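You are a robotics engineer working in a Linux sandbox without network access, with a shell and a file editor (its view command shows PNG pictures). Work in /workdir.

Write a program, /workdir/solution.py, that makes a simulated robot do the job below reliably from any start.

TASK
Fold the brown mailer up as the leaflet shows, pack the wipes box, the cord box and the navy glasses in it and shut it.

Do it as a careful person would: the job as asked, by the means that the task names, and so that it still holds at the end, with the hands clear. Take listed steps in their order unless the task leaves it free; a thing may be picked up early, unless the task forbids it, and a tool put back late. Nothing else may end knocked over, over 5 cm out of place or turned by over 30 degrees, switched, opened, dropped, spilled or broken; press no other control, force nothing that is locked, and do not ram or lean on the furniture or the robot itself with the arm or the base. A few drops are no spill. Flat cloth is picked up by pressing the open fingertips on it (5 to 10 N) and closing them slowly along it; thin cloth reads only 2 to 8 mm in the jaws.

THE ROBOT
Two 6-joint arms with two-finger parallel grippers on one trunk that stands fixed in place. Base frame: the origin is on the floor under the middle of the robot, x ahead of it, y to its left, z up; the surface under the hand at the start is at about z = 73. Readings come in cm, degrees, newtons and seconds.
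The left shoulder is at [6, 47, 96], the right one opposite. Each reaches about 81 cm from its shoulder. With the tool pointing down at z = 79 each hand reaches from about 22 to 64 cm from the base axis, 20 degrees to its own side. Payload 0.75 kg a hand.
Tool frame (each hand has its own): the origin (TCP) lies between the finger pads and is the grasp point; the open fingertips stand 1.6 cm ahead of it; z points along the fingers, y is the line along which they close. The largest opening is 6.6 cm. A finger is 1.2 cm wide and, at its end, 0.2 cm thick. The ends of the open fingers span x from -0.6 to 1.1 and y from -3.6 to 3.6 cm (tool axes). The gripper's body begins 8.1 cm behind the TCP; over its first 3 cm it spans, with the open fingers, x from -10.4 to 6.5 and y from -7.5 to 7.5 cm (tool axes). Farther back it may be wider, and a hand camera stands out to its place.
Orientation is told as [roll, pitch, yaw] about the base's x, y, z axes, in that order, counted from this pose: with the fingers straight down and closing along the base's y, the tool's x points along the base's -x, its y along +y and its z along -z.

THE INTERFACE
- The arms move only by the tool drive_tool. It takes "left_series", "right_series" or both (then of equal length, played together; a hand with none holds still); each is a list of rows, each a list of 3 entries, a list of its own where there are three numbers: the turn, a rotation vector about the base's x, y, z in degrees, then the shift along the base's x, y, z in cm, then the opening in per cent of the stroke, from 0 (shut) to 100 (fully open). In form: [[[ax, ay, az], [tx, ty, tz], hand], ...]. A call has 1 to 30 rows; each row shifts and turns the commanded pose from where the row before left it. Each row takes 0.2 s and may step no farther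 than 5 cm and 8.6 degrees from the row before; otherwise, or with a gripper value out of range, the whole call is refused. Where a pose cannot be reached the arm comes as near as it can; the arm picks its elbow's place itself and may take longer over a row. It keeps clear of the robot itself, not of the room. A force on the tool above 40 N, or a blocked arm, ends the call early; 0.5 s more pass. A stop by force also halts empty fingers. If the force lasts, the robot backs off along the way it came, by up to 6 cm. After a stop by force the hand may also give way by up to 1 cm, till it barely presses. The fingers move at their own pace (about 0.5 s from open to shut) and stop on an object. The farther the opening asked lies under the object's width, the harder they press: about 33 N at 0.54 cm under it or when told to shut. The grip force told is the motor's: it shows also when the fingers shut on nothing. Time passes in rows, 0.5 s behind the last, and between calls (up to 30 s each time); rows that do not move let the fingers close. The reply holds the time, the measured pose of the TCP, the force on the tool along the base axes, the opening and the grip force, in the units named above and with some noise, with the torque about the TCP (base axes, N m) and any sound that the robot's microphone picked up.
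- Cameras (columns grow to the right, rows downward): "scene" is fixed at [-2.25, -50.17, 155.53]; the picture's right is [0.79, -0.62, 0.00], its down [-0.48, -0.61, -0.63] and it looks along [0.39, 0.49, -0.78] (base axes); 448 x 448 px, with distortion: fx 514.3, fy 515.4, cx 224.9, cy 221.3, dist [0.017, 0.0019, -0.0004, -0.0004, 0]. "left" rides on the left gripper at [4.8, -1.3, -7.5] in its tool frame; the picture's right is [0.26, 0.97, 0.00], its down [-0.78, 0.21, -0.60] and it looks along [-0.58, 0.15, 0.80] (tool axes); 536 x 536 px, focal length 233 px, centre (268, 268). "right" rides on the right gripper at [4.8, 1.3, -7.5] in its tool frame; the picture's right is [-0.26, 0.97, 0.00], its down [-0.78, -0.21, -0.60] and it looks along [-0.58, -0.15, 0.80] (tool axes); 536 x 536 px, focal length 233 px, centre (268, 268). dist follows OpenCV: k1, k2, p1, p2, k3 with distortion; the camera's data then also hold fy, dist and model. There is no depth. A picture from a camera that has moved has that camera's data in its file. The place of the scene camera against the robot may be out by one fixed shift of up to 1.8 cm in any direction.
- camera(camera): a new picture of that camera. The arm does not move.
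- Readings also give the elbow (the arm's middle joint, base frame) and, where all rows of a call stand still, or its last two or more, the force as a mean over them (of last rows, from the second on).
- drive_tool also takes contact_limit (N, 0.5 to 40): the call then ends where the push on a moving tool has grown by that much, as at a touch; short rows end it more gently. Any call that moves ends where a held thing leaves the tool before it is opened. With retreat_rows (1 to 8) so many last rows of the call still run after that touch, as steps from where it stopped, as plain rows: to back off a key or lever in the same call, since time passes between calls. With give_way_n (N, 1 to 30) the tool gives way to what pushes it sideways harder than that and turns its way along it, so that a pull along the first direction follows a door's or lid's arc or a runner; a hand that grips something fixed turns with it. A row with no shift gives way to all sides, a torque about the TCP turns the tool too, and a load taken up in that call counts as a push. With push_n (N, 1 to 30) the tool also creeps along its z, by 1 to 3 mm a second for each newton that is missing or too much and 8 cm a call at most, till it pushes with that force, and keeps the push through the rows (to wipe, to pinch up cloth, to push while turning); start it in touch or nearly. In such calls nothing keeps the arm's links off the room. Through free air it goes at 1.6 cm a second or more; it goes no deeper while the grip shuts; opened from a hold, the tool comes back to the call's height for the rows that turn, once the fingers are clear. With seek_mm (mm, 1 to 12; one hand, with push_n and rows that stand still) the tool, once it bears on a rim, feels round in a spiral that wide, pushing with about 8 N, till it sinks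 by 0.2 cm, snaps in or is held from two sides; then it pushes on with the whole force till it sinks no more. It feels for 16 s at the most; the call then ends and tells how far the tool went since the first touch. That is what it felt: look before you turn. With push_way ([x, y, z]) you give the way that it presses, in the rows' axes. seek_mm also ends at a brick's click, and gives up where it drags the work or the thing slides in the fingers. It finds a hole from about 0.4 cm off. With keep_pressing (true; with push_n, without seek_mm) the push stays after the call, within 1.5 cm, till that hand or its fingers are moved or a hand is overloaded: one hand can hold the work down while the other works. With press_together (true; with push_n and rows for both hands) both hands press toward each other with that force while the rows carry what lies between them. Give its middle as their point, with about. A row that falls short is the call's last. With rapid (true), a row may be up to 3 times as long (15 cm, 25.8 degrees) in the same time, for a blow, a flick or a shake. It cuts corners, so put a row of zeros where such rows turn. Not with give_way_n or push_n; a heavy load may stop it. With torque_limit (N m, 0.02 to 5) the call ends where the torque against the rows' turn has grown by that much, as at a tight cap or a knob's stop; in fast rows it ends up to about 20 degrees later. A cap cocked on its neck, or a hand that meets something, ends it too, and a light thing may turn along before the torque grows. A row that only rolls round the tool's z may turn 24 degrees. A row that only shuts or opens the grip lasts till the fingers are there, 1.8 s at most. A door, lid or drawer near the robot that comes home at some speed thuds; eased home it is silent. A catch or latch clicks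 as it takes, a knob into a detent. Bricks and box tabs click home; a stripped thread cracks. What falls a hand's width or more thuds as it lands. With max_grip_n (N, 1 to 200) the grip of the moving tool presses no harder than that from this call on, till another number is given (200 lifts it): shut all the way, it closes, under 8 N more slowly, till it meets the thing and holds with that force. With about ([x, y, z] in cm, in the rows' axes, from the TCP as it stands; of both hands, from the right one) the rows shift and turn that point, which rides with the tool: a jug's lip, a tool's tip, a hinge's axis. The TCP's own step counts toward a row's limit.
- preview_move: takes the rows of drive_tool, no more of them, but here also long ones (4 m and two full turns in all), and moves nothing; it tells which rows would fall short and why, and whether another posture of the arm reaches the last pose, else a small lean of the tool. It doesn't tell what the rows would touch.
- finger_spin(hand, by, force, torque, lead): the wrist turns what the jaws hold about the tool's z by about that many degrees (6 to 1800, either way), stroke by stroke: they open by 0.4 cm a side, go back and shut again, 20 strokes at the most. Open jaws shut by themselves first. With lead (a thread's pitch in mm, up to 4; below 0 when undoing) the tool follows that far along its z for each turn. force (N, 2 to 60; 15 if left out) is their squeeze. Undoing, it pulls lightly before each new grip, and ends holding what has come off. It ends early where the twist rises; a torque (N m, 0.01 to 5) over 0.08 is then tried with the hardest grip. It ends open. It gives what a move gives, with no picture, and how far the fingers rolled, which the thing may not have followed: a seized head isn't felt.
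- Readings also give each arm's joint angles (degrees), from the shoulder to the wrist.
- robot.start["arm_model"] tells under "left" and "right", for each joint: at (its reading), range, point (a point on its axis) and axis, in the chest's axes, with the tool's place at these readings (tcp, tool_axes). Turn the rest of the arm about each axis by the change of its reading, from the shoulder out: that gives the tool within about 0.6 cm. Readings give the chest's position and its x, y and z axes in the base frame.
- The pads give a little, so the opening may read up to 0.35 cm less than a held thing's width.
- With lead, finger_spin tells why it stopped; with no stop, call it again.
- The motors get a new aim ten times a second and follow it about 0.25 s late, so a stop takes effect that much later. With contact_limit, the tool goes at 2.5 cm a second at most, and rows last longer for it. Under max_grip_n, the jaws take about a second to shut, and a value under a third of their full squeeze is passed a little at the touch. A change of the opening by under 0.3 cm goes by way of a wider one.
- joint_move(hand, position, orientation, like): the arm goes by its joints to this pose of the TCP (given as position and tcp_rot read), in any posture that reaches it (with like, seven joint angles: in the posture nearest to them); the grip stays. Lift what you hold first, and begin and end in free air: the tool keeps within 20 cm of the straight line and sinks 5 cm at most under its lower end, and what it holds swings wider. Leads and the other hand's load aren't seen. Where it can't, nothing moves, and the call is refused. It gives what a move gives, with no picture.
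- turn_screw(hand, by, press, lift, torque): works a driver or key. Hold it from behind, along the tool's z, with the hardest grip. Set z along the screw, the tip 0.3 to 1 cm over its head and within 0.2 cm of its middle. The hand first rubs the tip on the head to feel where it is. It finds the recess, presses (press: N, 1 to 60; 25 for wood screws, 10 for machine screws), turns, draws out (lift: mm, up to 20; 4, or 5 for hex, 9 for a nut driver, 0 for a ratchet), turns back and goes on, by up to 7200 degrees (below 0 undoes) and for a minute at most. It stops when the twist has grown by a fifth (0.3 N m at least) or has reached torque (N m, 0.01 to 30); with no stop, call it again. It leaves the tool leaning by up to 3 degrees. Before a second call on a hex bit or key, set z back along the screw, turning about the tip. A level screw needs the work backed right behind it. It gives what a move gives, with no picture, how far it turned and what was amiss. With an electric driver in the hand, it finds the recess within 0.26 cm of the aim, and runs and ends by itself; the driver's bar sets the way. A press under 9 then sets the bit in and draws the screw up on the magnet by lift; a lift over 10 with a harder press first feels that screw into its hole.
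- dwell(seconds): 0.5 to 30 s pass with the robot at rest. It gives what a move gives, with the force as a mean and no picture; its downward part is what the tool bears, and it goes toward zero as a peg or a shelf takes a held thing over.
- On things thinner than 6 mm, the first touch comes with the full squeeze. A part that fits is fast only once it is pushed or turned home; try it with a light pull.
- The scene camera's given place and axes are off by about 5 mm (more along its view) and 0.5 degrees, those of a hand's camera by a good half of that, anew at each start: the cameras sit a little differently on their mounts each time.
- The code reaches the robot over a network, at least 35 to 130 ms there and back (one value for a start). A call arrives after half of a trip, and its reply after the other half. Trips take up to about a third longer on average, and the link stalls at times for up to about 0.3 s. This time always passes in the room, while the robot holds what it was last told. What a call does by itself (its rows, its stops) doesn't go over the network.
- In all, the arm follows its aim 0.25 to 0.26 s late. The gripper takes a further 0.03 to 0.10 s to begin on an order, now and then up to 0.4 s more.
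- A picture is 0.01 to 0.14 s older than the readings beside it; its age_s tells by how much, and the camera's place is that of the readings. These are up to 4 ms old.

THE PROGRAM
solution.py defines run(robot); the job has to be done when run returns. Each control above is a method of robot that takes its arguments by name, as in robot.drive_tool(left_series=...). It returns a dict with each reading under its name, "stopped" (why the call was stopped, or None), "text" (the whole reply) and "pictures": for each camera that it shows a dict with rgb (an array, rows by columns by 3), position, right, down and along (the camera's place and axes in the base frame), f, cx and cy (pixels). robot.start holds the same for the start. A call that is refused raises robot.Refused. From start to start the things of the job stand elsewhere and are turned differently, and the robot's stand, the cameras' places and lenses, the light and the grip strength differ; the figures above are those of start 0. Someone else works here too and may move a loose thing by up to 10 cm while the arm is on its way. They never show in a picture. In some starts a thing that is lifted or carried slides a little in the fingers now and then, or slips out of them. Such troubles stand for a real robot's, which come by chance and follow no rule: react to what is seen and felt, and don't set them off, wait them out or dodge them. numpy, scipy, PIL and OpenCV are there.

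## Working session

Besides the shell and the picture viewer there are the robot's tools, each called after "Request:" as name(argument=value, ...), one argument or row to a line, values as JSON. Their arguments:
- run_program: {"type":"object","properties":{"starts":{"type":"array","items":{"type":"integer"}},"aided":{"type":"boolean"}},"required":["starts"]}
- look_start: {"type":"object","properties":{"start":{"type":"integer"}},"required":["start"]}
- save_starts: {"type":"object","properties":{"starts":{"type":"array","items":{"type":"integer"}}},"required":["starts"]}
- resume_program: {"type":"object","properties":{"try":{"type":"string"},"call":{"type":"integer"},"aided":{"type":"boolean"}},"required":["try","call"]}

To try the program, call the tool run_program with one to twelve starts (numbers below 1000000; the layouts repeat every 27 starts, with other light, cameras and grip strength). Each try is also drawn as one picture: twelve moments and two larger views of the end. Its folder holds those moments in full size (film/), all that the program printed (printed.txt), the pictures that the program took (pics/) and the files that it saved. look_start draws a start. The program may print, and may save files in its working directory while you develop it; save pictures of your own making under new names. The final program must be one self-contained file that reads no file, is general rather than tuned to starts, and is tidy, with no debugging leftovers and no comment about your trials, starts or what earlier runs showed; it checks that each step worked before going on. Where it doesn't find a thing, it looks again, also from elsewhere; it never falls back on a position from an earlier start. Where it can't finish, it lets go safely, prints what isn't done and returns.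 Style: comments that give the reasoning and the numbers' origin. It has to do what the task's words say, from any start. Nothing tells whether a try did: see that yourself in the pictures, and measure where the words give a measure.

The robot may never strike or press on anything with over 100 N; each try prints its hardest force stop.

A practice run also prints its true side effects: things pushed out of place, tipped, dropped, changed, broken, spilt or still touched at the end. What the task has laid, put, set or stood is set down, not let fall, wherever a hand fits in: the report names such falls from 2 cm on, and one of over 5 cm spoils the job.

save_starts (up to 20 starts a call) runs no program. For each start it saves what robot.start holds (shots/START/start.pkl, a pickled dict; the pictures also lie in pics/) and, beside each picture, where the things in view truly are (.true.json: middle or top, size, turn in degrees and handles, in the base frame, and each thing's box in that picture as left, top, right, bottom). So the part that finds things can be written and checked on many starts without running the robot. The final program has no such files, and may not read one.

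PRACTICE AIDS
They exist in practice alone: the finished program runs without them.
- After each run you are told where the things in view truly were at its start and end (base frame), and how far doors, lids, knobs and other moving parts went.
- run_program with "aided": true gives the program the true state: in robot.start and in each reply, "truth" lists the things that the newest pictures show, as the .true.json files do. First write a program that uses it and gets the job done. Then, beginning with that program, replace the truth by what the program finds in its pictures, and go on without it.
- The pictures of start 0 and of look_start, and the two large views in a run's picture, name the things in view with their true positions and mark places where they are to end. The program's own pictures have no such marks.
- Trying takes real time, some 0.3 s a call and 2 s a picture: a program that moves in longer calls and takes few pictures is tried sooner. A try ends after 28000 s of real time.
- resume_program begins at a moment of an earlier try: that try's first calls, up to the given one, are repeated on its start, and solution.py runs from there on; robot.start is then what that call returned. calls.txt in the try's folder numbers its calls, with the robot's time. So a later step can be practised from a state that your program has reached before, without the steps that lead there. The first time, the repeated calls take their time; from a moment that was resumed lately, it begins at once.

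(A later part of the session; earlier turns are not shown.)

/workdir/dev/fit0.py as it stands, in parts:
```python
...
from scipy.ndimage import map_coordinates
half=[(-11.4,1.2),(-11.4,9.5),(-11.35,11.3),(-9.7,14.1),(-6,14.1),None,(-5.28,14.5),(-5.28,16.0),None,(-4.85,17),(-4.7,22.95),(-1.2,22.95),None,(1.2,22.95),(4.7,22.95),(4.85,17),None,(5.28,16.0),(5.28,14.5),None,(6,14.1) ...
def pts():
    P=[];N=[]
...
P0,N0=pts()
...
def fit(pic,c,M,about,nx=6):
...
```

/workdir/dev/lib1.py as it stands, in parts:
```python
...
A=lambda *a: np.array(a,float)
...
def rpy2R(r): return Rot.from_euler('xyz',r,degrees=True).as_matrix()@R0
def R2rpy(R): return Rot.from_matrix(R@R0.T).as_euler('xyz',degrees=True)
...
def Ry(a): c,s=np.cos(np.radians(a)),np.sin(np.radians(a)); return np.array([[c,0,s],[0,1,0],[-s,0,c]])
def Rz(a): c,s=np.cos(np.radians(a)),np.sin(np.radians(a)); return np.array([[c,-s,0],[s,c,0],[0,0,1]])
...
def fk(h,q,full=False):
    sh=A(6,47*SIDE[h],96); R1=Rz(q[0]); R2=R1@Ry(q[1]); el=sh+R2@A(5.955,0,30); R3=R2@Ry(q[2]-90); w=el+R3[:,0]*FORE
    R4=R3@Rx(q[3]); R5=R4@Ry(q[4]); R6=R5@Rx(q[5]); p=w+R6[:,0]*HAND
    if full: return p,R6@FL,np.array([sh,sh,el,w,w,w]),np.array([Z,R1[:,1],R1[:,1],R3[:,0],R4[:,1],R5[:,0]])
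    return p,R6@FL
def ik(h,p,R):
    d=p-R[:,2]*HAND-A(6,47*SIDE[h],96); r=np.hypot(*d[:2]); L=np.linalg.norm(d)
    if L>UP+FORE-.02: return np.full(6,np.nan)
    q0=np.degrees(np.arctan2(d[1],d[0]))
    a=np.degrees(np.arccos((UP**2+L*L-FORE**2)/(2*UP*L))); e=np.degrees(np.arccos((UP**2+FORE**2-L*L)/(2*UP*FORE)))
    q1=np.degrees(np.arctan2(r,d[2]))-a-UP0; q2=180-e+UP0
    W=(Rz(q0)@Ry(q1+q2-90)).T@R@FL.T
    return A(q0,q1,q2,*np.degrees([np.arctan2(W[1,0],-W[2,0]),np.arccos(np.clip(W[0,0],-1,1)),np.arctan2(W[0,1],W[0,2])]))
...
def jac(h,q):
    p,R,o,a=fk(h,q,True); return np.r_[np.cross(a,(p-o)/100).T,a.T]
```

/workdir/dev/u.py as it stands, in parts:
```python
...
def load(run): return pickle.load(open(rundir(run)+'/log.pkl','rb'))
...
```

```bash
cd /workdir/dev; python3 - <<'E'
import re
s=open('fit0.py').read()
a=s.index('half=');b=s.index('def pts')
s=s[:a]+"half=[(-11.4,1.2),(-11.4,9.5),(-11.35,11.3),(-9.7,14.1),(-6,14.1),None,(-5.28,14.5),(-5.28,16.0),None,(-4.85,17),(-4.7,22.95),(-1.2,22.95),None,(1.2,22.95),(4.7,22.95),(4.85,17),None,(5.28,16.0),(5.28,14.5),None,(6,14.1),(9.7,14.1),(11.35,11.3),None,(12.35,10.9),(13.9,12.7),(15.9,13.95),(18.8,13.95),(20.9,8.8),None,(21.6,8.1),(25,8.1),None,(27.05,6),(27.05,0)]\n"+s[b:]
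open('fit0.py','w').write(s)
E
cat > cal1.py <<'E'
from fit0 import *
def exact(truth):
    mod={'':(0,0),' back wall':(8.3,0),' front wall':(-8.29,0),' lid':(16.46,0),' tuck flap':(24.22,0)}
    for n,s in(('left',1),('right',-1)):
        for k,(u,v) in {'back ear':(8.16,11.75),'front ear':(-8.16,11.75),'inner wall':(0,19.88),'lid wing':(16.44,10.98),'outer wall':(0,13),'wall top':(0,16.49)}.items(): mod[f' {n} {k}']=(u,v*s)
    D={t['name'][12:]:t['centre'][:2] for t in truth if t['name'].startswith('brown mailer') and t['name'][12:] in mod}
    a=np.array([complex(*mod[k]) for k in D]); b=np.array([complex(*v) for v in D.values()])
    r=np.vdot(a-a.mean(),b-b.mean()); r/=abs(r); t=b.mean()-r*a.mean()
    return A(t.real,t.imag,73),Rz(np.degrees(np.angle(r)))
if __name__=='__main__':
  out=[]
  for run in('8_5','8_32','8_22'):
    L=load(run); c,M=exact(sum([r['truth'] for r in L],[]))
    for r in L:
        if r['kind']!='cam': last=r;continue
        for k,p in r['pictures'].items():
            if k=='scene': continue
            ab=A(*last[k+'_position']); Rt=rpy2R(last[k+'_tcp_rot'])
            x,n,m=fit(p,c,M,ab)
            out.append(dict(run=run,h=k,n=r['n'],x=x,cnt=n,m=m,p=ab,R=Rt,cmd=last['cmd'][k],pic={a:b for a,b in p.items() if a!='rgb'}))
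            if run=='8_5' or (run=='8_32' and r['n']<25):
                pt=ab+x[3:]; Rr=Rot.from_rotvec(x[:3],degrees=True).as_matrix()@Rt
                if k=='left': print(run,r['n'],k[0],n,round(m,2),'q',ik(k,ab,Rt).round(),'t-m',ik(k,pt,Rr)-ik(k,ab,Rt),'tool',x[:3]@Rt,'dp',x[3:],'t-c',Rot.from_matrix(last['cmd'][k][1].T@Rr).as_rotvec(degrees=True).round(1))
  pickle.dump(out,open('cal.pkl','wb'))
E
python3 cal1.py
```

```text
8_5 3 l 146 0.26 q [-56.  24.  98.  -3.  50. -17.] t-m [-1.44  0.24 -0.56  2.91  0.24 -3.04] tool [-1.92 -0.72  0.25] dp [-0.2  -0.37  0.06] t-c [-1.1 -0.5 -0.3]
8_5 7 l 188 0.26 q [-28.   7. 129. -34.  47.  38.] t-m [-1.36 -1.03  0.2   2.94 -0.03 -3.3 ] tool [-1.77  1.04  0.28] dp [-0.41  0.12  0.2 ] t-c [-0.4  1.5  0.3]
8_5 10 l 142 0.26 q [-36.  36.  91. -10.  55. 119.] t-m [-0.82 -0.39  0.45  2.03 -0.72 -1.86] tool [0.29 1.76 0.11] dp [-0.05 -0.04  0.05] t-c [ 2.7  0.5 -0.6]
8_5 13 l 196 0.26 q [-38.  14. 123. -46.  29.  26.] t-m [-1.28 -0.63  0.33  3.47 -0.69 -3.35] tool [-1.34  0.3   0.92] dp [-0.49 -0.06  0.03] t-c [-0.5  0.9  0.8]
8_5 17 l 172 0.26 q [-39.  17. 121. -53.  35.  67.] t-m [-1.23 -0.47  0.35  2.48 -0.96 -2.58] tool [-0.95  1.16  0.55] dp [-0.5  -0.03 -0.12] t-c [ 0.3  1.2 -0.4]
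8_5 21 l 103 0.27 q [-39.  46.  67.   0.  72. 127.] t-m [-0.8  -0.55  0.61  2.09 -0.78 -1.74] tool [ 0.6   2.09 -0.3 ] dp [ 0.04 -0.09  0.22] t-c [ 3.   0.3 -0.2]
8_5 24 l 203 0.25 q [-39.  19. 115.   2.  49.  55.] t-m [-0.87 -0.56  0.68  2.13 -0.77 -1.83] tool [-1.53  0.93  0.44] dp [-0.03  0.04  0.11] t-c [0.9 0.9 1. ]
8_5 27 l 242 0.46 q [-34.  19. 103.  -9.  45.  80.] t-m [-0.85 -0.63  0.69  2.36 -0.61 -1.84] tool [-0.71  1.36  0.65] dp [-0.21  0.05  0.11] t-c [2.5 1.3 0.7]
8_5 31 l 159 0.28 q [-16.  29.  98. -41.  91. 130.] t-m [-0.52 -0.79  0.91  1.99 -0.9  -1.45] tool [ 1.04  2.13 -1.22] dp [-0.44  0.36 -0.31] t-c [ 3.1  1.3 -2. ]
8_5 35 l 202 0.31 q [-26.  34.  84. -11.  70.  98.] t-m [-0.8  -0.88  1.15  2.07 -1.15 -1.63] tool [-0.49  2.15 -0.16] dp [-0.15  0.14  0.06] t-c [ 2.7  1.4 -0.3]
8_5 38 l 142 0.24 q [-45.  39.  82.  -6.  43.  79.] t-m [-0.66 -0.31  0.84  1.73 -1.33 -1.04] tool [-0.94  0.87  0.83] dp [-0.15 -0.12 -0.07] t-c [2.  0.5 1.1]
8_5 41 l 211 0.29 q [-35.  20.  97.  -2.  60.  66.] t-m [-0.9  -0.53  0.39  2.19 -0.37 -1.84] tool [-1.22  1.45  0.17] dp [-0.05  0.    0.21] t-c [1.4 1.2 0.5]
8_5 45 l 142 0.28 q [-21.  23. 111. -48.  70. 146.] t-m [-0.79 -0.37  0.62  1.67 -0.97 -1.59] tool [ 1.43  1.46 -0.62] dp [-0.48  0.16 -0.42] t-c [ 3.1  0.7 -0.9]
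8_5 49 l 224 0.29 q [-37.  15. 107. -10.  50.  60.] t-m [-0.94 -0.62  0.34  2.42 -0.18 -2.09] tool [-1.15  1.26  0.43] dp [-0.15  0.05  0.21] t-c [1.  1.2 0.5]
8_5 52 l 185 0.27 q [-43.  18. 108.   4.  37.  44.] t-m [-1.06 -0.25  0.12  2.34 -0.21 -2.21] tool [-1.12  0.46  0.66] dp [-0.16 -0.31  0.19] t-c [0.7 0.  0.7]
8_5 55 l 125 0.23 q [-31.  38.  83. -59.  59. 127.] t-m [-0.28 -0.66  1.72  1.06 -1.05  0.  ] tool [ 0.63  1.33 -0.03] dp [-0.52  0.39 -0.6 ] t-c [ 2.9  1.3 -1.3]
8_5 59 l 174 0.25 q [-31.  22. 116. -63.  47.  53.] t-m [-1.27 -0.57  0.34  2.43 -1.06 -2.54] tool [-1.59  1.33  0.21] dp [-0.65 -0.06 -0.22] t-c [-0.5  1.7 -0.8]
8_5 63 l 126 0.25 q [-45.  39.  78. -22.  66.  -7.] t-m [-1.01 -0.44  0.84  2.13 -1.32 -1.56] tool [-1.96 -0.89  0.16] dp [-0.24 -0.02 -0.25] t-c [-1.3 -0.5 -0.4]
8_5 66 l 185 0.47 q [-47.  22. 102.   7.  32.  67.] t-m [-0.96 -0.24  0.15  2.38 -0.19 -2.1 ] tool [-0.73  0.65  0.78] dp [-0.25 -0.32  0.2 ] t-c [2.4 0.5 0.7]
8_5 69 l 114 0.3 q [-36.  26. 103.   0.  57. 108.] t-m [-0.88 -0.87  0.81  2.38 -0.82 -1.95] tool [-0.23  2.26  0.22] dp [0.03 0.08 0.29] t-c [ 1.8  1.1 -0.1]
8_5 73 l 224 0.27 q [-28.  26.  91.  -6.  62.  58.] t-m [-0.95 -0.66  0.69  2.29 -0.65 -1.98] tool [-1.55  1.4   0.03] dp [-0.13  0.03  0.15] t-c [1.8 2.2 0.3]
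8_5 77 l 154 0.24 q [-35.  37.  97. -62.  48.  35.] t-m [-1.03 -0.41  0.5   2.02 -0.93 -1.64] tool [-1.65  0.82  0.43] dp [-0.66 -0.07 -0.29] t-c [-1.   1.  -0.5]
8_32 3 l 153 0.25 q [-57.  23.  99.  -3.  50. -17.] t-m [-1.53  0.02 -0.48  2.92  0.55 -3.03] tool [-1.96 -0.53  0.36] dp [-0.32 -0.3   0.18] t-c [-1.  -0.4  0.3]
8_32 7 l 189 0.26 q [-28.   8. 129. -34.  48.  38.] t-m [-1.24 -1.24  0.47  3.05  0.01 -2.97] tool [-1.82  1.15  0.53] dp [-0.5   0.27  0.2 ] t-c [-0.2  1.7  0.3]
8_32 10 l 151 0.26 q [-36.  36.  92.  -9.  55. 118.] t-m [-0.83 -0.2  -0.06  2.19 -0.56 -1.67] tool [0.19 1.92 0.46] dp [ 0.15 -0.15  0.11] t-c [ 2.8  0.8 -0.3]
8_32 13 l 209 0.26 q [-38.  14. 123. -46.  29.  27.] t-m [-1.32 -0.85  0.71  3.35 -0.73 -3.08] tool [-1.34  0.42  1.06] dp [-0.67  0.05  0.01] t-c [-0.5  1.1  1. ]
8_32 17 l 181 0.26 q [-39.  18. 121. -53.  36.  67.] t-m [-1.11 -0.5   0.48  2.57 -0.89 -2.3 ] tool [-0.93  1.32  0.75] dp [-0.52  0.1  -0.17] t-c [0.7 1.6 0. ]
8_32 21 l 94 0.28 q [-39.  46.  67.   1.  72. 126.] t-m [-0.84 -0.02 -0.47  2.1  -0.3  -1.51] tool [ 0.55  2.15 -0.04] dp [ 0.25 -0.29  0.24] t-c [3.1 0.4 0. ]
8_32 24 l 204 0.25 q [-39.  19. 115.   2.  49.  54.] t-m [-0.75 -0.58  0.49  2.23 -0.53 -1.56] tool [-1.55  0.99  0.65] dp [0.08 0.07 0.2 ] t-c [0.9 1.3 1.1]
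```

```bash
cd /workdir/dev; python3 - <<'E'
from u import *
D=pickle.load(open('cal.pkl','rb'))
rv=lambda R:Rot.from_matrix(R).as_rotvec(degrees=True)
for h in H:
    S=[[d for d in D if d['h']==h and d['run']==r] for r in('8_5','8_32','8_22')]
    for a in list(zip(*S))[:14]:
        print(h[0],R2rpy(a[0]['cmd'][1]).round(),*[rv(d['R']@d['cmd'][1].T).round(1) for d in a])
    for s in S:
        Y=np.concatenate([rv(d['R']@d['cmd'][1].T) for d in s]); Am=np.vstack([np.c_[np.eye(3),d['cmd'][1]] for d in s])
        x=np.linalg.lstsq(Am,Y,rcond=None)[0]; print(x,(Y-Am@x).reshape(-1,3).std(0))
E
```

```text
l [ -4.  -7. -37.] [-0.6  0.7  0.4] [-0.7  0.7 -0.1] [-0.8  0.5  0.6]
l [-22.  -7. -40.] [-0.7  1.1 -0.4] [-0.8  1.5 -0.2] [-0.9  1.  -0.4]
l [   4.   -7. -150.] [1.5 2.4 0.4] [1.8 2.3 0.5] [1.4 2.5 0.6]
l [-25. -17. -22.] [-0.5  0.8 -0.4] [-0.4  0.9 -0.4] [-0.3  0.8 -0.6]
l [-18. -27. -60.] [-0.5  1.5  0.2] [-0.4  1.7 -0.2] [-0.3  1.4  0.1]
l [  -2.   -1. -166.] [ 1.9  2.3 -0.1] [2.1 2.4 0. ] [1.7 2.2 0. ]
l [  0.   3. -95.] [ 0.2  2.5 -0.4] [ 0.5  2.5 -0.3] [0.5 2.4 0. ]
l [  14.  -10. -109.] [ 1.   3.  -0.5] [ 0.9  3.  -0.2] [ 1.   2.9 -0.3]
l [ -10.  -52. -127.] [ 0.6  2.  -1. ] [ 1.   2.1 -1.2] [ 1.   2.1 -0.8]
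l [  -4.  -10. -119.] [ 0.9  3.1 -0.3] [ 1.   3.1 -0.2] [ 0.9  2.7 -0.2]
l [  17.   -8. -121.] [ 1.2  2.6 -0.7] [ 1.4  2.7 -0.7] [ 1.   2.7 -0.6]
l [  5.  -3. -99.] [ 0.2  2.6 -0.4] [ 0.4  2.4 -0.6] [ 0.3  2.3 -0.6]
l [  16.  -44. -146.] [ 0.5  1.3 -1.1] [ 0.9  1.1 -1.3] [ 0.6  1.  -0.9]
l [  5. -11. -92.] [ 0.1  2.2 -0.4] [ 0.3  2.2 -0.3] [ 0.3  2.  -0.6]
[ 0.95  1.17  0.35  1.26 -0.81  0.38] [0.28 0.4  0.32]
[ 0.94  1.05  0.19  1.42 -0.64  0.25] [0.28 0.41 0.32]
[ 0.96  1.05  0.18  1.19 -0.74  0.16] [0.35 0.44 0.36]
r [-5. -7. 90.] [ 0.4  1.6 -0.5] [0.  1.9 0.1] [0.2 1.8 0.2]
r [  1.   1. 172.] [-1.1  2.7 -0.4] [-1.5  2.2 -0.2] [-1.4  2.2 -0.3]
r [-20. -48. 136.] [-0.1  1.5  0.7] [-0.4  1.2  1.1] [-0.6  1.7  1.1]
r [ 20. -13.  71.] [ 0.   1.9 -0.2] [-0.2  2.   0. ] [0.2 1.8 0. ]
r [ 28. -14.  73.] [ 0.3  1.2 -0.1] [-0.   1.3  0.2] [0.3 1.3 0.2]
r [-15.  10. 163.] [-1.8  2.6  0.2] [-2.1  2.3  0.1] [-2.4  2.5 -0.2]
r [ -1.  -3. 109.] [0.7 1.1 0.7] [-0.2  1.3  0.9] [0.1 1.6 0.7]
r [  0.  -3. 131.] [-0.9  2.3 -0.5] [-1.1  2.1 -0.5] [-1.2  2.5 -0.4]
r [ -5. -33. 106.] [0.5 1.5 0.7] [0.4 1.2 0.8] [0.3 1.7 1. ]
r [-19. -17. 116.] [-0.6  2.2  0.4] [-0.8  2.5  0.4] [-1.2  2.7  0.3]
r [  3. -12. 108.] [-0.1  2.2  0.2] [-0.6  2.4  0.2] [-0.6  2.6  0.5]
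r [ 6. -4. 77.] [0.3 1.4 0.2] [0.1 1.7 0.3] [0.1 1.7 0.2]
r [  2. -10.  46.] [-0.3  0.8  0.3] [-0.3  1.3  0. ] [-0.1  1.6  0.3]
r [-28.   7. 136.] [-0.7  2.5  0.5] [-1.4  2.3  0.2] [-1.2  2.5  0.1]
[-1.01  1.11 -0.2  -0.68 -1.25 -0.23] [0.36 0.36 0.31]
[-0.94  1.02 -0.2  -0.99 -0.87 -0.25] [0.31 0.41 0.29]
[-0.96  1.06 -0.19 -1.06 -0.91 -0.23] [0.35 0.38 0.28]
```

```bash
cd /workdir; cat >> dev/lib1.py <<'E'
def gravity(h,q):
    p,R,o,a=fk(h,q,True)
    com=[(.79,o[1]+Rz(q[0])@Ry(q[1])@A(2.1,0,22.6),1),(.74,o[2]+a[3]*18.8,2),(.71,o[3]+R@A(-2.2,0,9.8),5)]
    return np.array([sum(m*.0981*(np.cross(c-o[j],-Z)@a[j]) for m,c,k in com if j<=k) for j in range(6)])
E
cd dev; cat > cal2.py <<'E'
from u import *
from scipy.optimize import least_squares
ex=lambda v:Rot.from_rotvec(v,degrees=True).as_matrix()
rv=lambda R:Rot.from_matrix(R).as_rotvec(degrees=True)
for h in H:
    D=[]
    for k,run in enumerate(('8_5','8_32','8_22')):
        L=[r for r in load(run) if r['kind']!='cam']; s=np.zeros(6); w=A(.45,.55,.55,.2,.15,.3)
        for a,r in zip(L,L[1:]):
            (p0,R0_,_),(p1,R1,_)=a['cmd'][h],r['cmd'][h]
            Q=np.array([ik(h,p0+(p1-p0)*t,ex(rv(R1@R0_.T)*t)@R0_) for t in np.linspace(0,1,30)])
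            for d in np.diff(Q,axis=0): s=np.clip(s+d/w,-1,1)
            qm=ik(h,A(*r[h+'_position']),rpy2R(r[h+'_tcp_rot']))
            n=max(1,np.ceil(np.linalg.norm(p1-p0)/4),np.ceil(np.linalg.norm(rv(R1@R0_.T))/8))
            tau=-jac(h,qm).T@np.r_[r.get(h+'_mean force',r[h+'_wrist_force']),r[h+'_ft_torque']]
            D.append((k,p1,R1,qm,s.copy(),gravity(h,qm),(Q[-1]-Q[-2])*29/n,tau))
    def f(x):
        return np.concatenate([ik(h,p+x[24+6*k:27+6*k],R@ex(x[27+6*k:30+6*k]))-qm-x[:6]-x[6:12]*G-x[12:18]*s-x[18:24]*v for k,p,R,qm,s,G,v,_ in D]+[x*.01])
    r=least_squares(f,np.zeros(42),loss='soft_l1',f_scale=.2)
    print(h,'\n',r.x.reshape(-1,6).round(3),'\nres',r.fun[:-42].reshape(-1,6).std(0))
    for j in range(6):
        Am=np.array([[1,d[5][j],d[4][j]] for d in D]);y=np.array([d[7][j] for d in D]); x=np.linalg.lstsq(Am,y,rcond=None)[0]; print(' tau',j,x,(y-Am@x).std().round(2),end=';')
    print()
    print(np.array([d[5] for d in D]).mean(0))
E
python3 cal2.py
cat > cal3.py <<'E'
from u import *
from fit0 import moved,P0
from scipy.optimize import least_squares
ex=lambda v:Rot.from_rotvec(v,degrees=True).as_matrix()
rv=lambda R:Rot.from_matrix(R).as_rotvec(degrees=True)
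D0=pickle.load(open('cal.pkl','rb')); runs=['8_5','8_32','8_22']
for h in H:
    D=[d for d in D0 if d['h']==h and d['m']<.35 and d['cnt']>100]
    for d in D: d['q']=ik(h,d['p'],d['R']); d['G']=gravity(h,d['q'])
    print(h,len(D),'cam in tool',np.mean([(d['pic']['position']-d['p'])@d['R'] for d in D],0),np.std([(d['pic']['position']-d['p'])@d['R'] for d in D],0),[np.mean([d['pic'][k]@d['R'] for d in D],0).round(4).tolist() for k in('right','down','along')])
    for name,pri in(('off+grav',(.01,.01,100,100)),('+base',(.01,.01,100,.05)),('+backlash',(.01,.01,.05,100)),('all',(.01,.01,.05,.05))):
        def f(x):
            o=[]
            for d in D:
                k=21+12*runs.index(d['run']); y=x[k:k+12]
                p,R=fk(h,d['q']+x[:6]+x[6:12]*d['G']+x[12:18]*np.tanh(d['G']/.05)+y[:6]); p=p+x[18:21]
                c=p+R@((d['pic']['position']-d['p'])@d['R']+y[9:12]); R=R@ex(y[6:9]); p=c-R@((d['pic']['position']-d['p'])@d['R'])
                e=rv(R@d['R'].T)-d['x'][:3]; tgt=d['pic']['position']+15*d['pic']['along']
                o.append(np.r_[e*.3,p-d['p']-d['x'][3:]+np.cross(np.radians(e),tgt-d['p'])])
            return np.concatenate(o+[x[:21]*np.repeat(pri,[6,6,6,3]),x[21:]*.2])
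        r=least_squares(f,np.zeros(57),loss='soft_l1',f_scale=.1)
        print(name,'res',np.median(abs(r.fun[:-57].reshape(-1,6)),0)*1.48/A(.3,.3,.3,1,1,1),r.x[:6],r.x[6:12],r.x[12:18],r.x[18:21])
    print(r.x[21:].reshape(3,-1))
E
python3 cal3.py
```

```text
left 
 [[-0.01  0.3  -0.49  0.02 -0.13  0.01]
 [ 0.   -0.13 -0.12 -1.01 -0.35 -0.85]
 [ 0.29  0.6   0.47  0.07  0.1   0.29]
 [-0.01  0.03  0.04  0.04  0.04  0.02]
 [ 0.28 -0.18  0.83  1.14 -0.81 -0.01]
 [ 0.14 -0.03  0.76  1.27 -0.65 -0.  ]
 [ 0.27 -0.19  0.64  1.   -0.78 -0.04]] 
res [0.14 0.2  0.26 0.16 0.23 0.21]
 tau 0 [0.04 0.   0.11] 0.28; tau 1 [ 0.27 -0.06  0.13] 0.28; tau 2 [-0.33  0.07  0.58] 0.25; tau 3 [ 0.   -0.05  0.  ] 0.1; tau 4 [-0.07  0.16 -0.11] 0.36; tau 5 [-0.   -0.01  0.02] 0.03;
[ 0.    6.36  2.86  0.21 -0.02 -0.02]
right 
 [[-0.   -1.04  0.25 -0.14  0.04 -0.03]
 [-0.    0.   -0.28 -1.45 -0.8  -0.84]
 [ 0.31  0.7   0.59  0.05  0.11  0.29]
 [-0.03 -0.02 -0.01  0.03  0.01  0.02]
 [ 0.28  0.08  0.83 -0.65 -1.33  0.02]
 [ 0.14  0.    0.63 -0.9  -0.95  0.06]
 [ 0.24  0.25  0.81 -1.   -1.01  0.01]] 
res [0.14 0.26 0.36 0.2  0.26 0.25]
 tau 0 [0.02 0.   0.04] 0.27; tau 1 [ 0.12 -0.03  0.04] 0.27; tau 2 [-0.41  0.11  0.67] 0.27; tau 3 [-0.01 -0.08 -0.03] 0.09; tau 4 [-0.02 -0.19 -0.27] 0.33; tau 5 [0.   0.2  0.02] 0.02;
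[ 0.    6.62  2.9  -0.18  0.04 -0.01]
left 60 cam in tool [ 4.82 -1.27 -7.46] [0.04 0.05 0.03] [[0.2558, 0.9667, -0.0003], [-0.7761, 0.2051, -0.5964], [-0.5765, 0.1528, 0.8027]]
off+grav res [0.25 0.13 0.11 0.04 0.09 0.07] [-0.6  -0.57  0.62  1.6  -0.7  -1.88] [ 0.    0.05 -0.15  0.26  0.12 -0.75] [ 0. -0.  0.  0.  0.  0.] [-0. -0.  0.]
+base res [0.21 0.15 0.1  0.04 0.09 0.06] [-0.18  0.74 -0.44  1.74 -0.66 -1.55] [-0.   -0.02 -0.05  0.12 -0.04 -0.7 ] [ 0.  0. -0. -0.  0. -0.] [-0.55 -0.12  0.26]
+backlash res [0.24 0.12 0.11 0.04 0.1  0.07] [-0.61 -0.54  0.62  1.57 -0.7  -1.9 ] [ 0.    0.06 -0.16  0.18 -0.03 -1.03] [-0.   -0.02  0.02  0.07  0.05  0.02] [-0. -0.  0.]
all res [0.21 0.14 0.11 0.04 0.08 0.06] [-0.18  0.71 -0.43  1.75 -0.65 -1.55] [-0.   -0.02 -0.05  0.13 -0.11  0.21] [ 0.    0.03 -0.02 -0.01  0.02 -0.07] [-0.55 -0.12  0.25]
[[-0.2   0.07 -0.05  0.32  0.22  0.1  -0.25  0.05  0.1   0.08 -0.09 -0.11]
 [-0.3   0.14 -0.12  0.27  0.2   0.18 -0.27  0.13  0.17  0.24  0.03 -0.19]
 [ 1.   -0.22  0.17 -4.42 -0.63 -0.32  0.33 -0.27 -0.34  0.41 -0.03 -0.1 ]]
right 58 cam in tool [ 4.82  1.28 -7.45] [0.03 0.04 0.03] [[-0.2564, 0.9666, 0.0002], [-0.7752, -0.2055, -0.5973], [-0.5773, -0.1533, 0.802]]
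off+grav res [0.13 0.2  0.13 0.04 0.09 0.08] [ 0.7   0.18 -0.21 -1.62  0.28  1.52] [-0.    0.05 -0.16 -0.33 -0.04  1.78] [ 0.  0. -0.  0. -0.  0.] [0. 0. 0.]
+base res [0.12 0.21 0.1  0.04 0.09 0.07] [ 0.63  0.66 -0.29 -1.54 -0.    1.39] [ 0.    0.01 -0.05  0.18  0.02  1.05] [ 0.  0. -0.  0. -0.  0.] [0.05 0.11 0.39]
+backlash res [0.13 0.21 0.14 0.04 0.09 0.07] [ 0.7   0.17 -0.2  -1.55  0.29  1.52] [ 0.    0.05 -0.16 -0.37  0.17  1.32] [-0.    0.01 -0.01  0.08 -0.05  0.04] [0. 0. 0.]
all res [0.13 0.2  0.1  0.05 0.09 0.07] [ 0.63  0.6  -0.26 -1.5   0.    1.4 ] [ 0.    0.01 -0.05  0.14  0.2  -0.8 ] [-0.    0.02 -0.01  0.06 -0.04  0.13] [0.06 0.12 0.38]
[[ 0.05  0.    0.04  0.03 -0.2  -0.28  0.12  0.18 -0.3   0.14  0.24 -0.11]
 [ 0.08  0.03 -0.01  0.03 -0.21 -0.24 -0.18  0.34 -0.27 -0.09  0.32  0.1 ]
 [-0.13 -0.03 -0.03 -0.06  0.58  1.14 -0.29 -0.03  1.12  0.27  0.15 -0.14]]
```

```bash
cd /workdir/dev; python3 - <<'E'
s=open('cal2.py').read()
s=s[:s.index('    def f(x):')]+'''
    def feats(name,d):
        k,p,R,qm,s,G,v,tau=d
        return {'1':np.ones(6),'G':G,'s':s,'v':v,'t':tau,'q':qm/57,'sG':s*abs(G),'sq':np.sin(np.radians(qm))}[name]
    for names in (['1','s'],['1','s','G'],['1','s','G','t'],['1','s','G','q'],['1','s','G','sG','q','v']):
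        Fe=np.array([[feats(n,d) for n in names] for d in D])
        def res(x,out=False):
            E=np.array([ik(h,d[1]+x[6*d[0]:6*d[0]+3],d[2]@ex(x[6*d[0]+3:6*d[0]+6]))-d[3] for d in D]); C=[]
            for j in range(6):
                Am=Fe[:,:,j]; c=np.linalg.solve(Am.T@Am+1e-3*np.eye(len(names)),Am.T@E[:,j]); E[:,j]-=Am@c; C.append(c)
            return (E,np.array(C).T) if out else np.r_[E.ravel(),x*.01]
        r=least_squares(res,np.zeros(18),loss='soft_l1',f_scale=.2); E,C=res(r.x,True)
        pe=np.array([jac(h,d[3])[:3]@np.radians(e)*100 for d,e in zip(D,E)])
        print(h,names,'res',E.std(0),'cm',pe.std(0),r.x[:6]); print(C)
'''
exec(s)
E
```

```text
left ['1', 's'] res [0.14 0.22 0.28 0.22 0.25 0.24] cm [0.13 0.1  0.17] [ 0.28 -0.15  0.91  1.21 -0.78  0.02]
[[ 0.02 -0.6  -0.92 -0.14  0.08  0.03]
 [ 0.27  0.59  0.61  0.18  0.23  0.37]]
left ['1', 's', 'G'] res [0.14 0.2  0.27 0.2  0.25 0.23] cm [0.11 0.09 0.14] [ 0.27 -0.17  0.87  1.17 -0.81  0.04]
[[-0.01  0.13 -0.2   0.03 -0.05  0.06]
 [ 0.27  0.64  0.58  0.15  0.2   0.39]
 [ 0.   -0.11 -0.23 -1.01 -0.43 -0.69]]
left ['1', 's', 'G', 't'] res [0.14 0.2  0.27 0.19 0.25 0.23] cm [0.11 0.09 0.14] [ 0.26 -0.17  0.87  1.17 -0.8   0.01]
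[[-0.02  0.11 -0.19  0.04 -0.06  0.02]
 [ 0.27  0.64  0.62  0.15  0.2   0.41]
 [ 0.   -0.11 -0.23 -1.05 -0.42 -0.88]
 [ 0.04  0.02 -0.07 -0.53  0.   -0.75]]
left ['1', 's', 'G', 'q'] res [0.14 0.2  0.27 0.19 0.25 0.23] cm [0.1  0.09 0.13] [ 0.32 -0.22  0.8   1.19 -0.82  0.07]
[[-0.19  1.13 -1.33 -0.02 -0.21  0.14]
 [ 0.28  0.62  0.57  0.14  0.19  0.39]
 [ 0.   -0.34 -0.1  -0.53 -0.38 -0.9 ]
 [-0.28  1.36  0.32  0.19  0.15 -0.02]]
left ['1', 's', 'G', 'sG', 'q', 'v'] res [0.14 0.17 0.25 0.16 0.23 0.21] cm [0.1  0.09 0.12] [ 0.35 -0.24  0.77  1.14 -0.82  0.06]
[[-0.2   1.25 -1.51 -0.01 -0.4   0.11]
 [ 0.29 -0.01  0.3   0.05  0.19  0.27]
 [ 0.   -0.32 -0.05 -0.78 -0.57 -0.76]
 [ 0.    0.1   0.07  0.11 -0.77  0.9 ]
 [-0.3   1.02  0.32  0.07  0.28 -0.  ]
 [-0.01  0.02  0.04  0.04  0.04  0.02]]
right ['1', 's'] res [0.15 0.27 0.37 0.26 0.3  0.26] cm [0.13 0.13 0.16] [ 0.25  0.03  0.89 -0.73 -1.32  0.06]
[[-0.04 -1.13 -0.5   0.1   0.15  0.02]
 [ 0.27  0.68  0.58  0.19  0.15  0.37]]
right ['1', 's', 'G'] res [0.15 0.26 0.36 0.21 0.26 0.26] cm [0.11 0.12 0.14] [ 0.26  0.05  0.86 -0.69 -1.35  0.03]
[[-0.04 -1.    0.04 -0.14  0.1  -0.03]
 [ 0.27  0.69  0.55  0.12  0.12  0.39]
 [ 0.   -0.02 -0.18 -1.49 -0.79 -0.43]]
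right ['1', 's', 'G', 't'] res [0.14 0.26 0.36 0.21 0.26 0.26] cm [0.11 0.12 0.14] [ 0.27  0.05  0.86 -0.69 -1.34  0.03]
[[-0.04 -0.95  0.05 -0.14  0.11 -0.03]
 [ 0.26  0.7   0.5   0.12  0.09  0.38]
 [ 0.   -0.02 -0.2  -1.46 -0.8  -0.48]
 [ 0.12 -0.18  0.07  0.07 -0.09  0.26]]
right ['1', 's', 'G', 'q'] res [0.15 0.26 0.35 0.22 0.24 0.26] cm [0.11 0.12 0.15] [ 0.42  0.21  0.7  -0.67 -1.34  0.08]
[[ 0.24 -0.71 -1.99 -0.12 -0.41  0.14]
 [ 0.27  0.7   0.55  0.13  0.09  0.38]
 [ 0.    0.05  0.   -1.   -0.4  -0.61]
 [-0.34 -0.36  0.55  0.25  0.56  0.05]]
right ['1', 's', 'G', 'sG', 'q', 'v'] res [0.14 0.25 0.34 0.2  0.24 0.25] cm [0.12 0.12 0.14] [ 0.46  0.26  0.65 -0.63 -1.33  0.02]
[[ 0.3  -0.58 -1.84 -0.15 -0.61  0.07]
 [ 0.31  0.17  0.16  0.09 -0.01  0.31]
 [ 0.    0.04 -0.12 -1.38 -0.28 -0.62]
 [ 0.    0.08  0.15 -0.35  0.41 -1.98]
 [-0.38 -0.34  0.59  0.15  0.71  0.04]
 [-0.03 -0.02 -0.02  0.04  0.01  0.03]]
```

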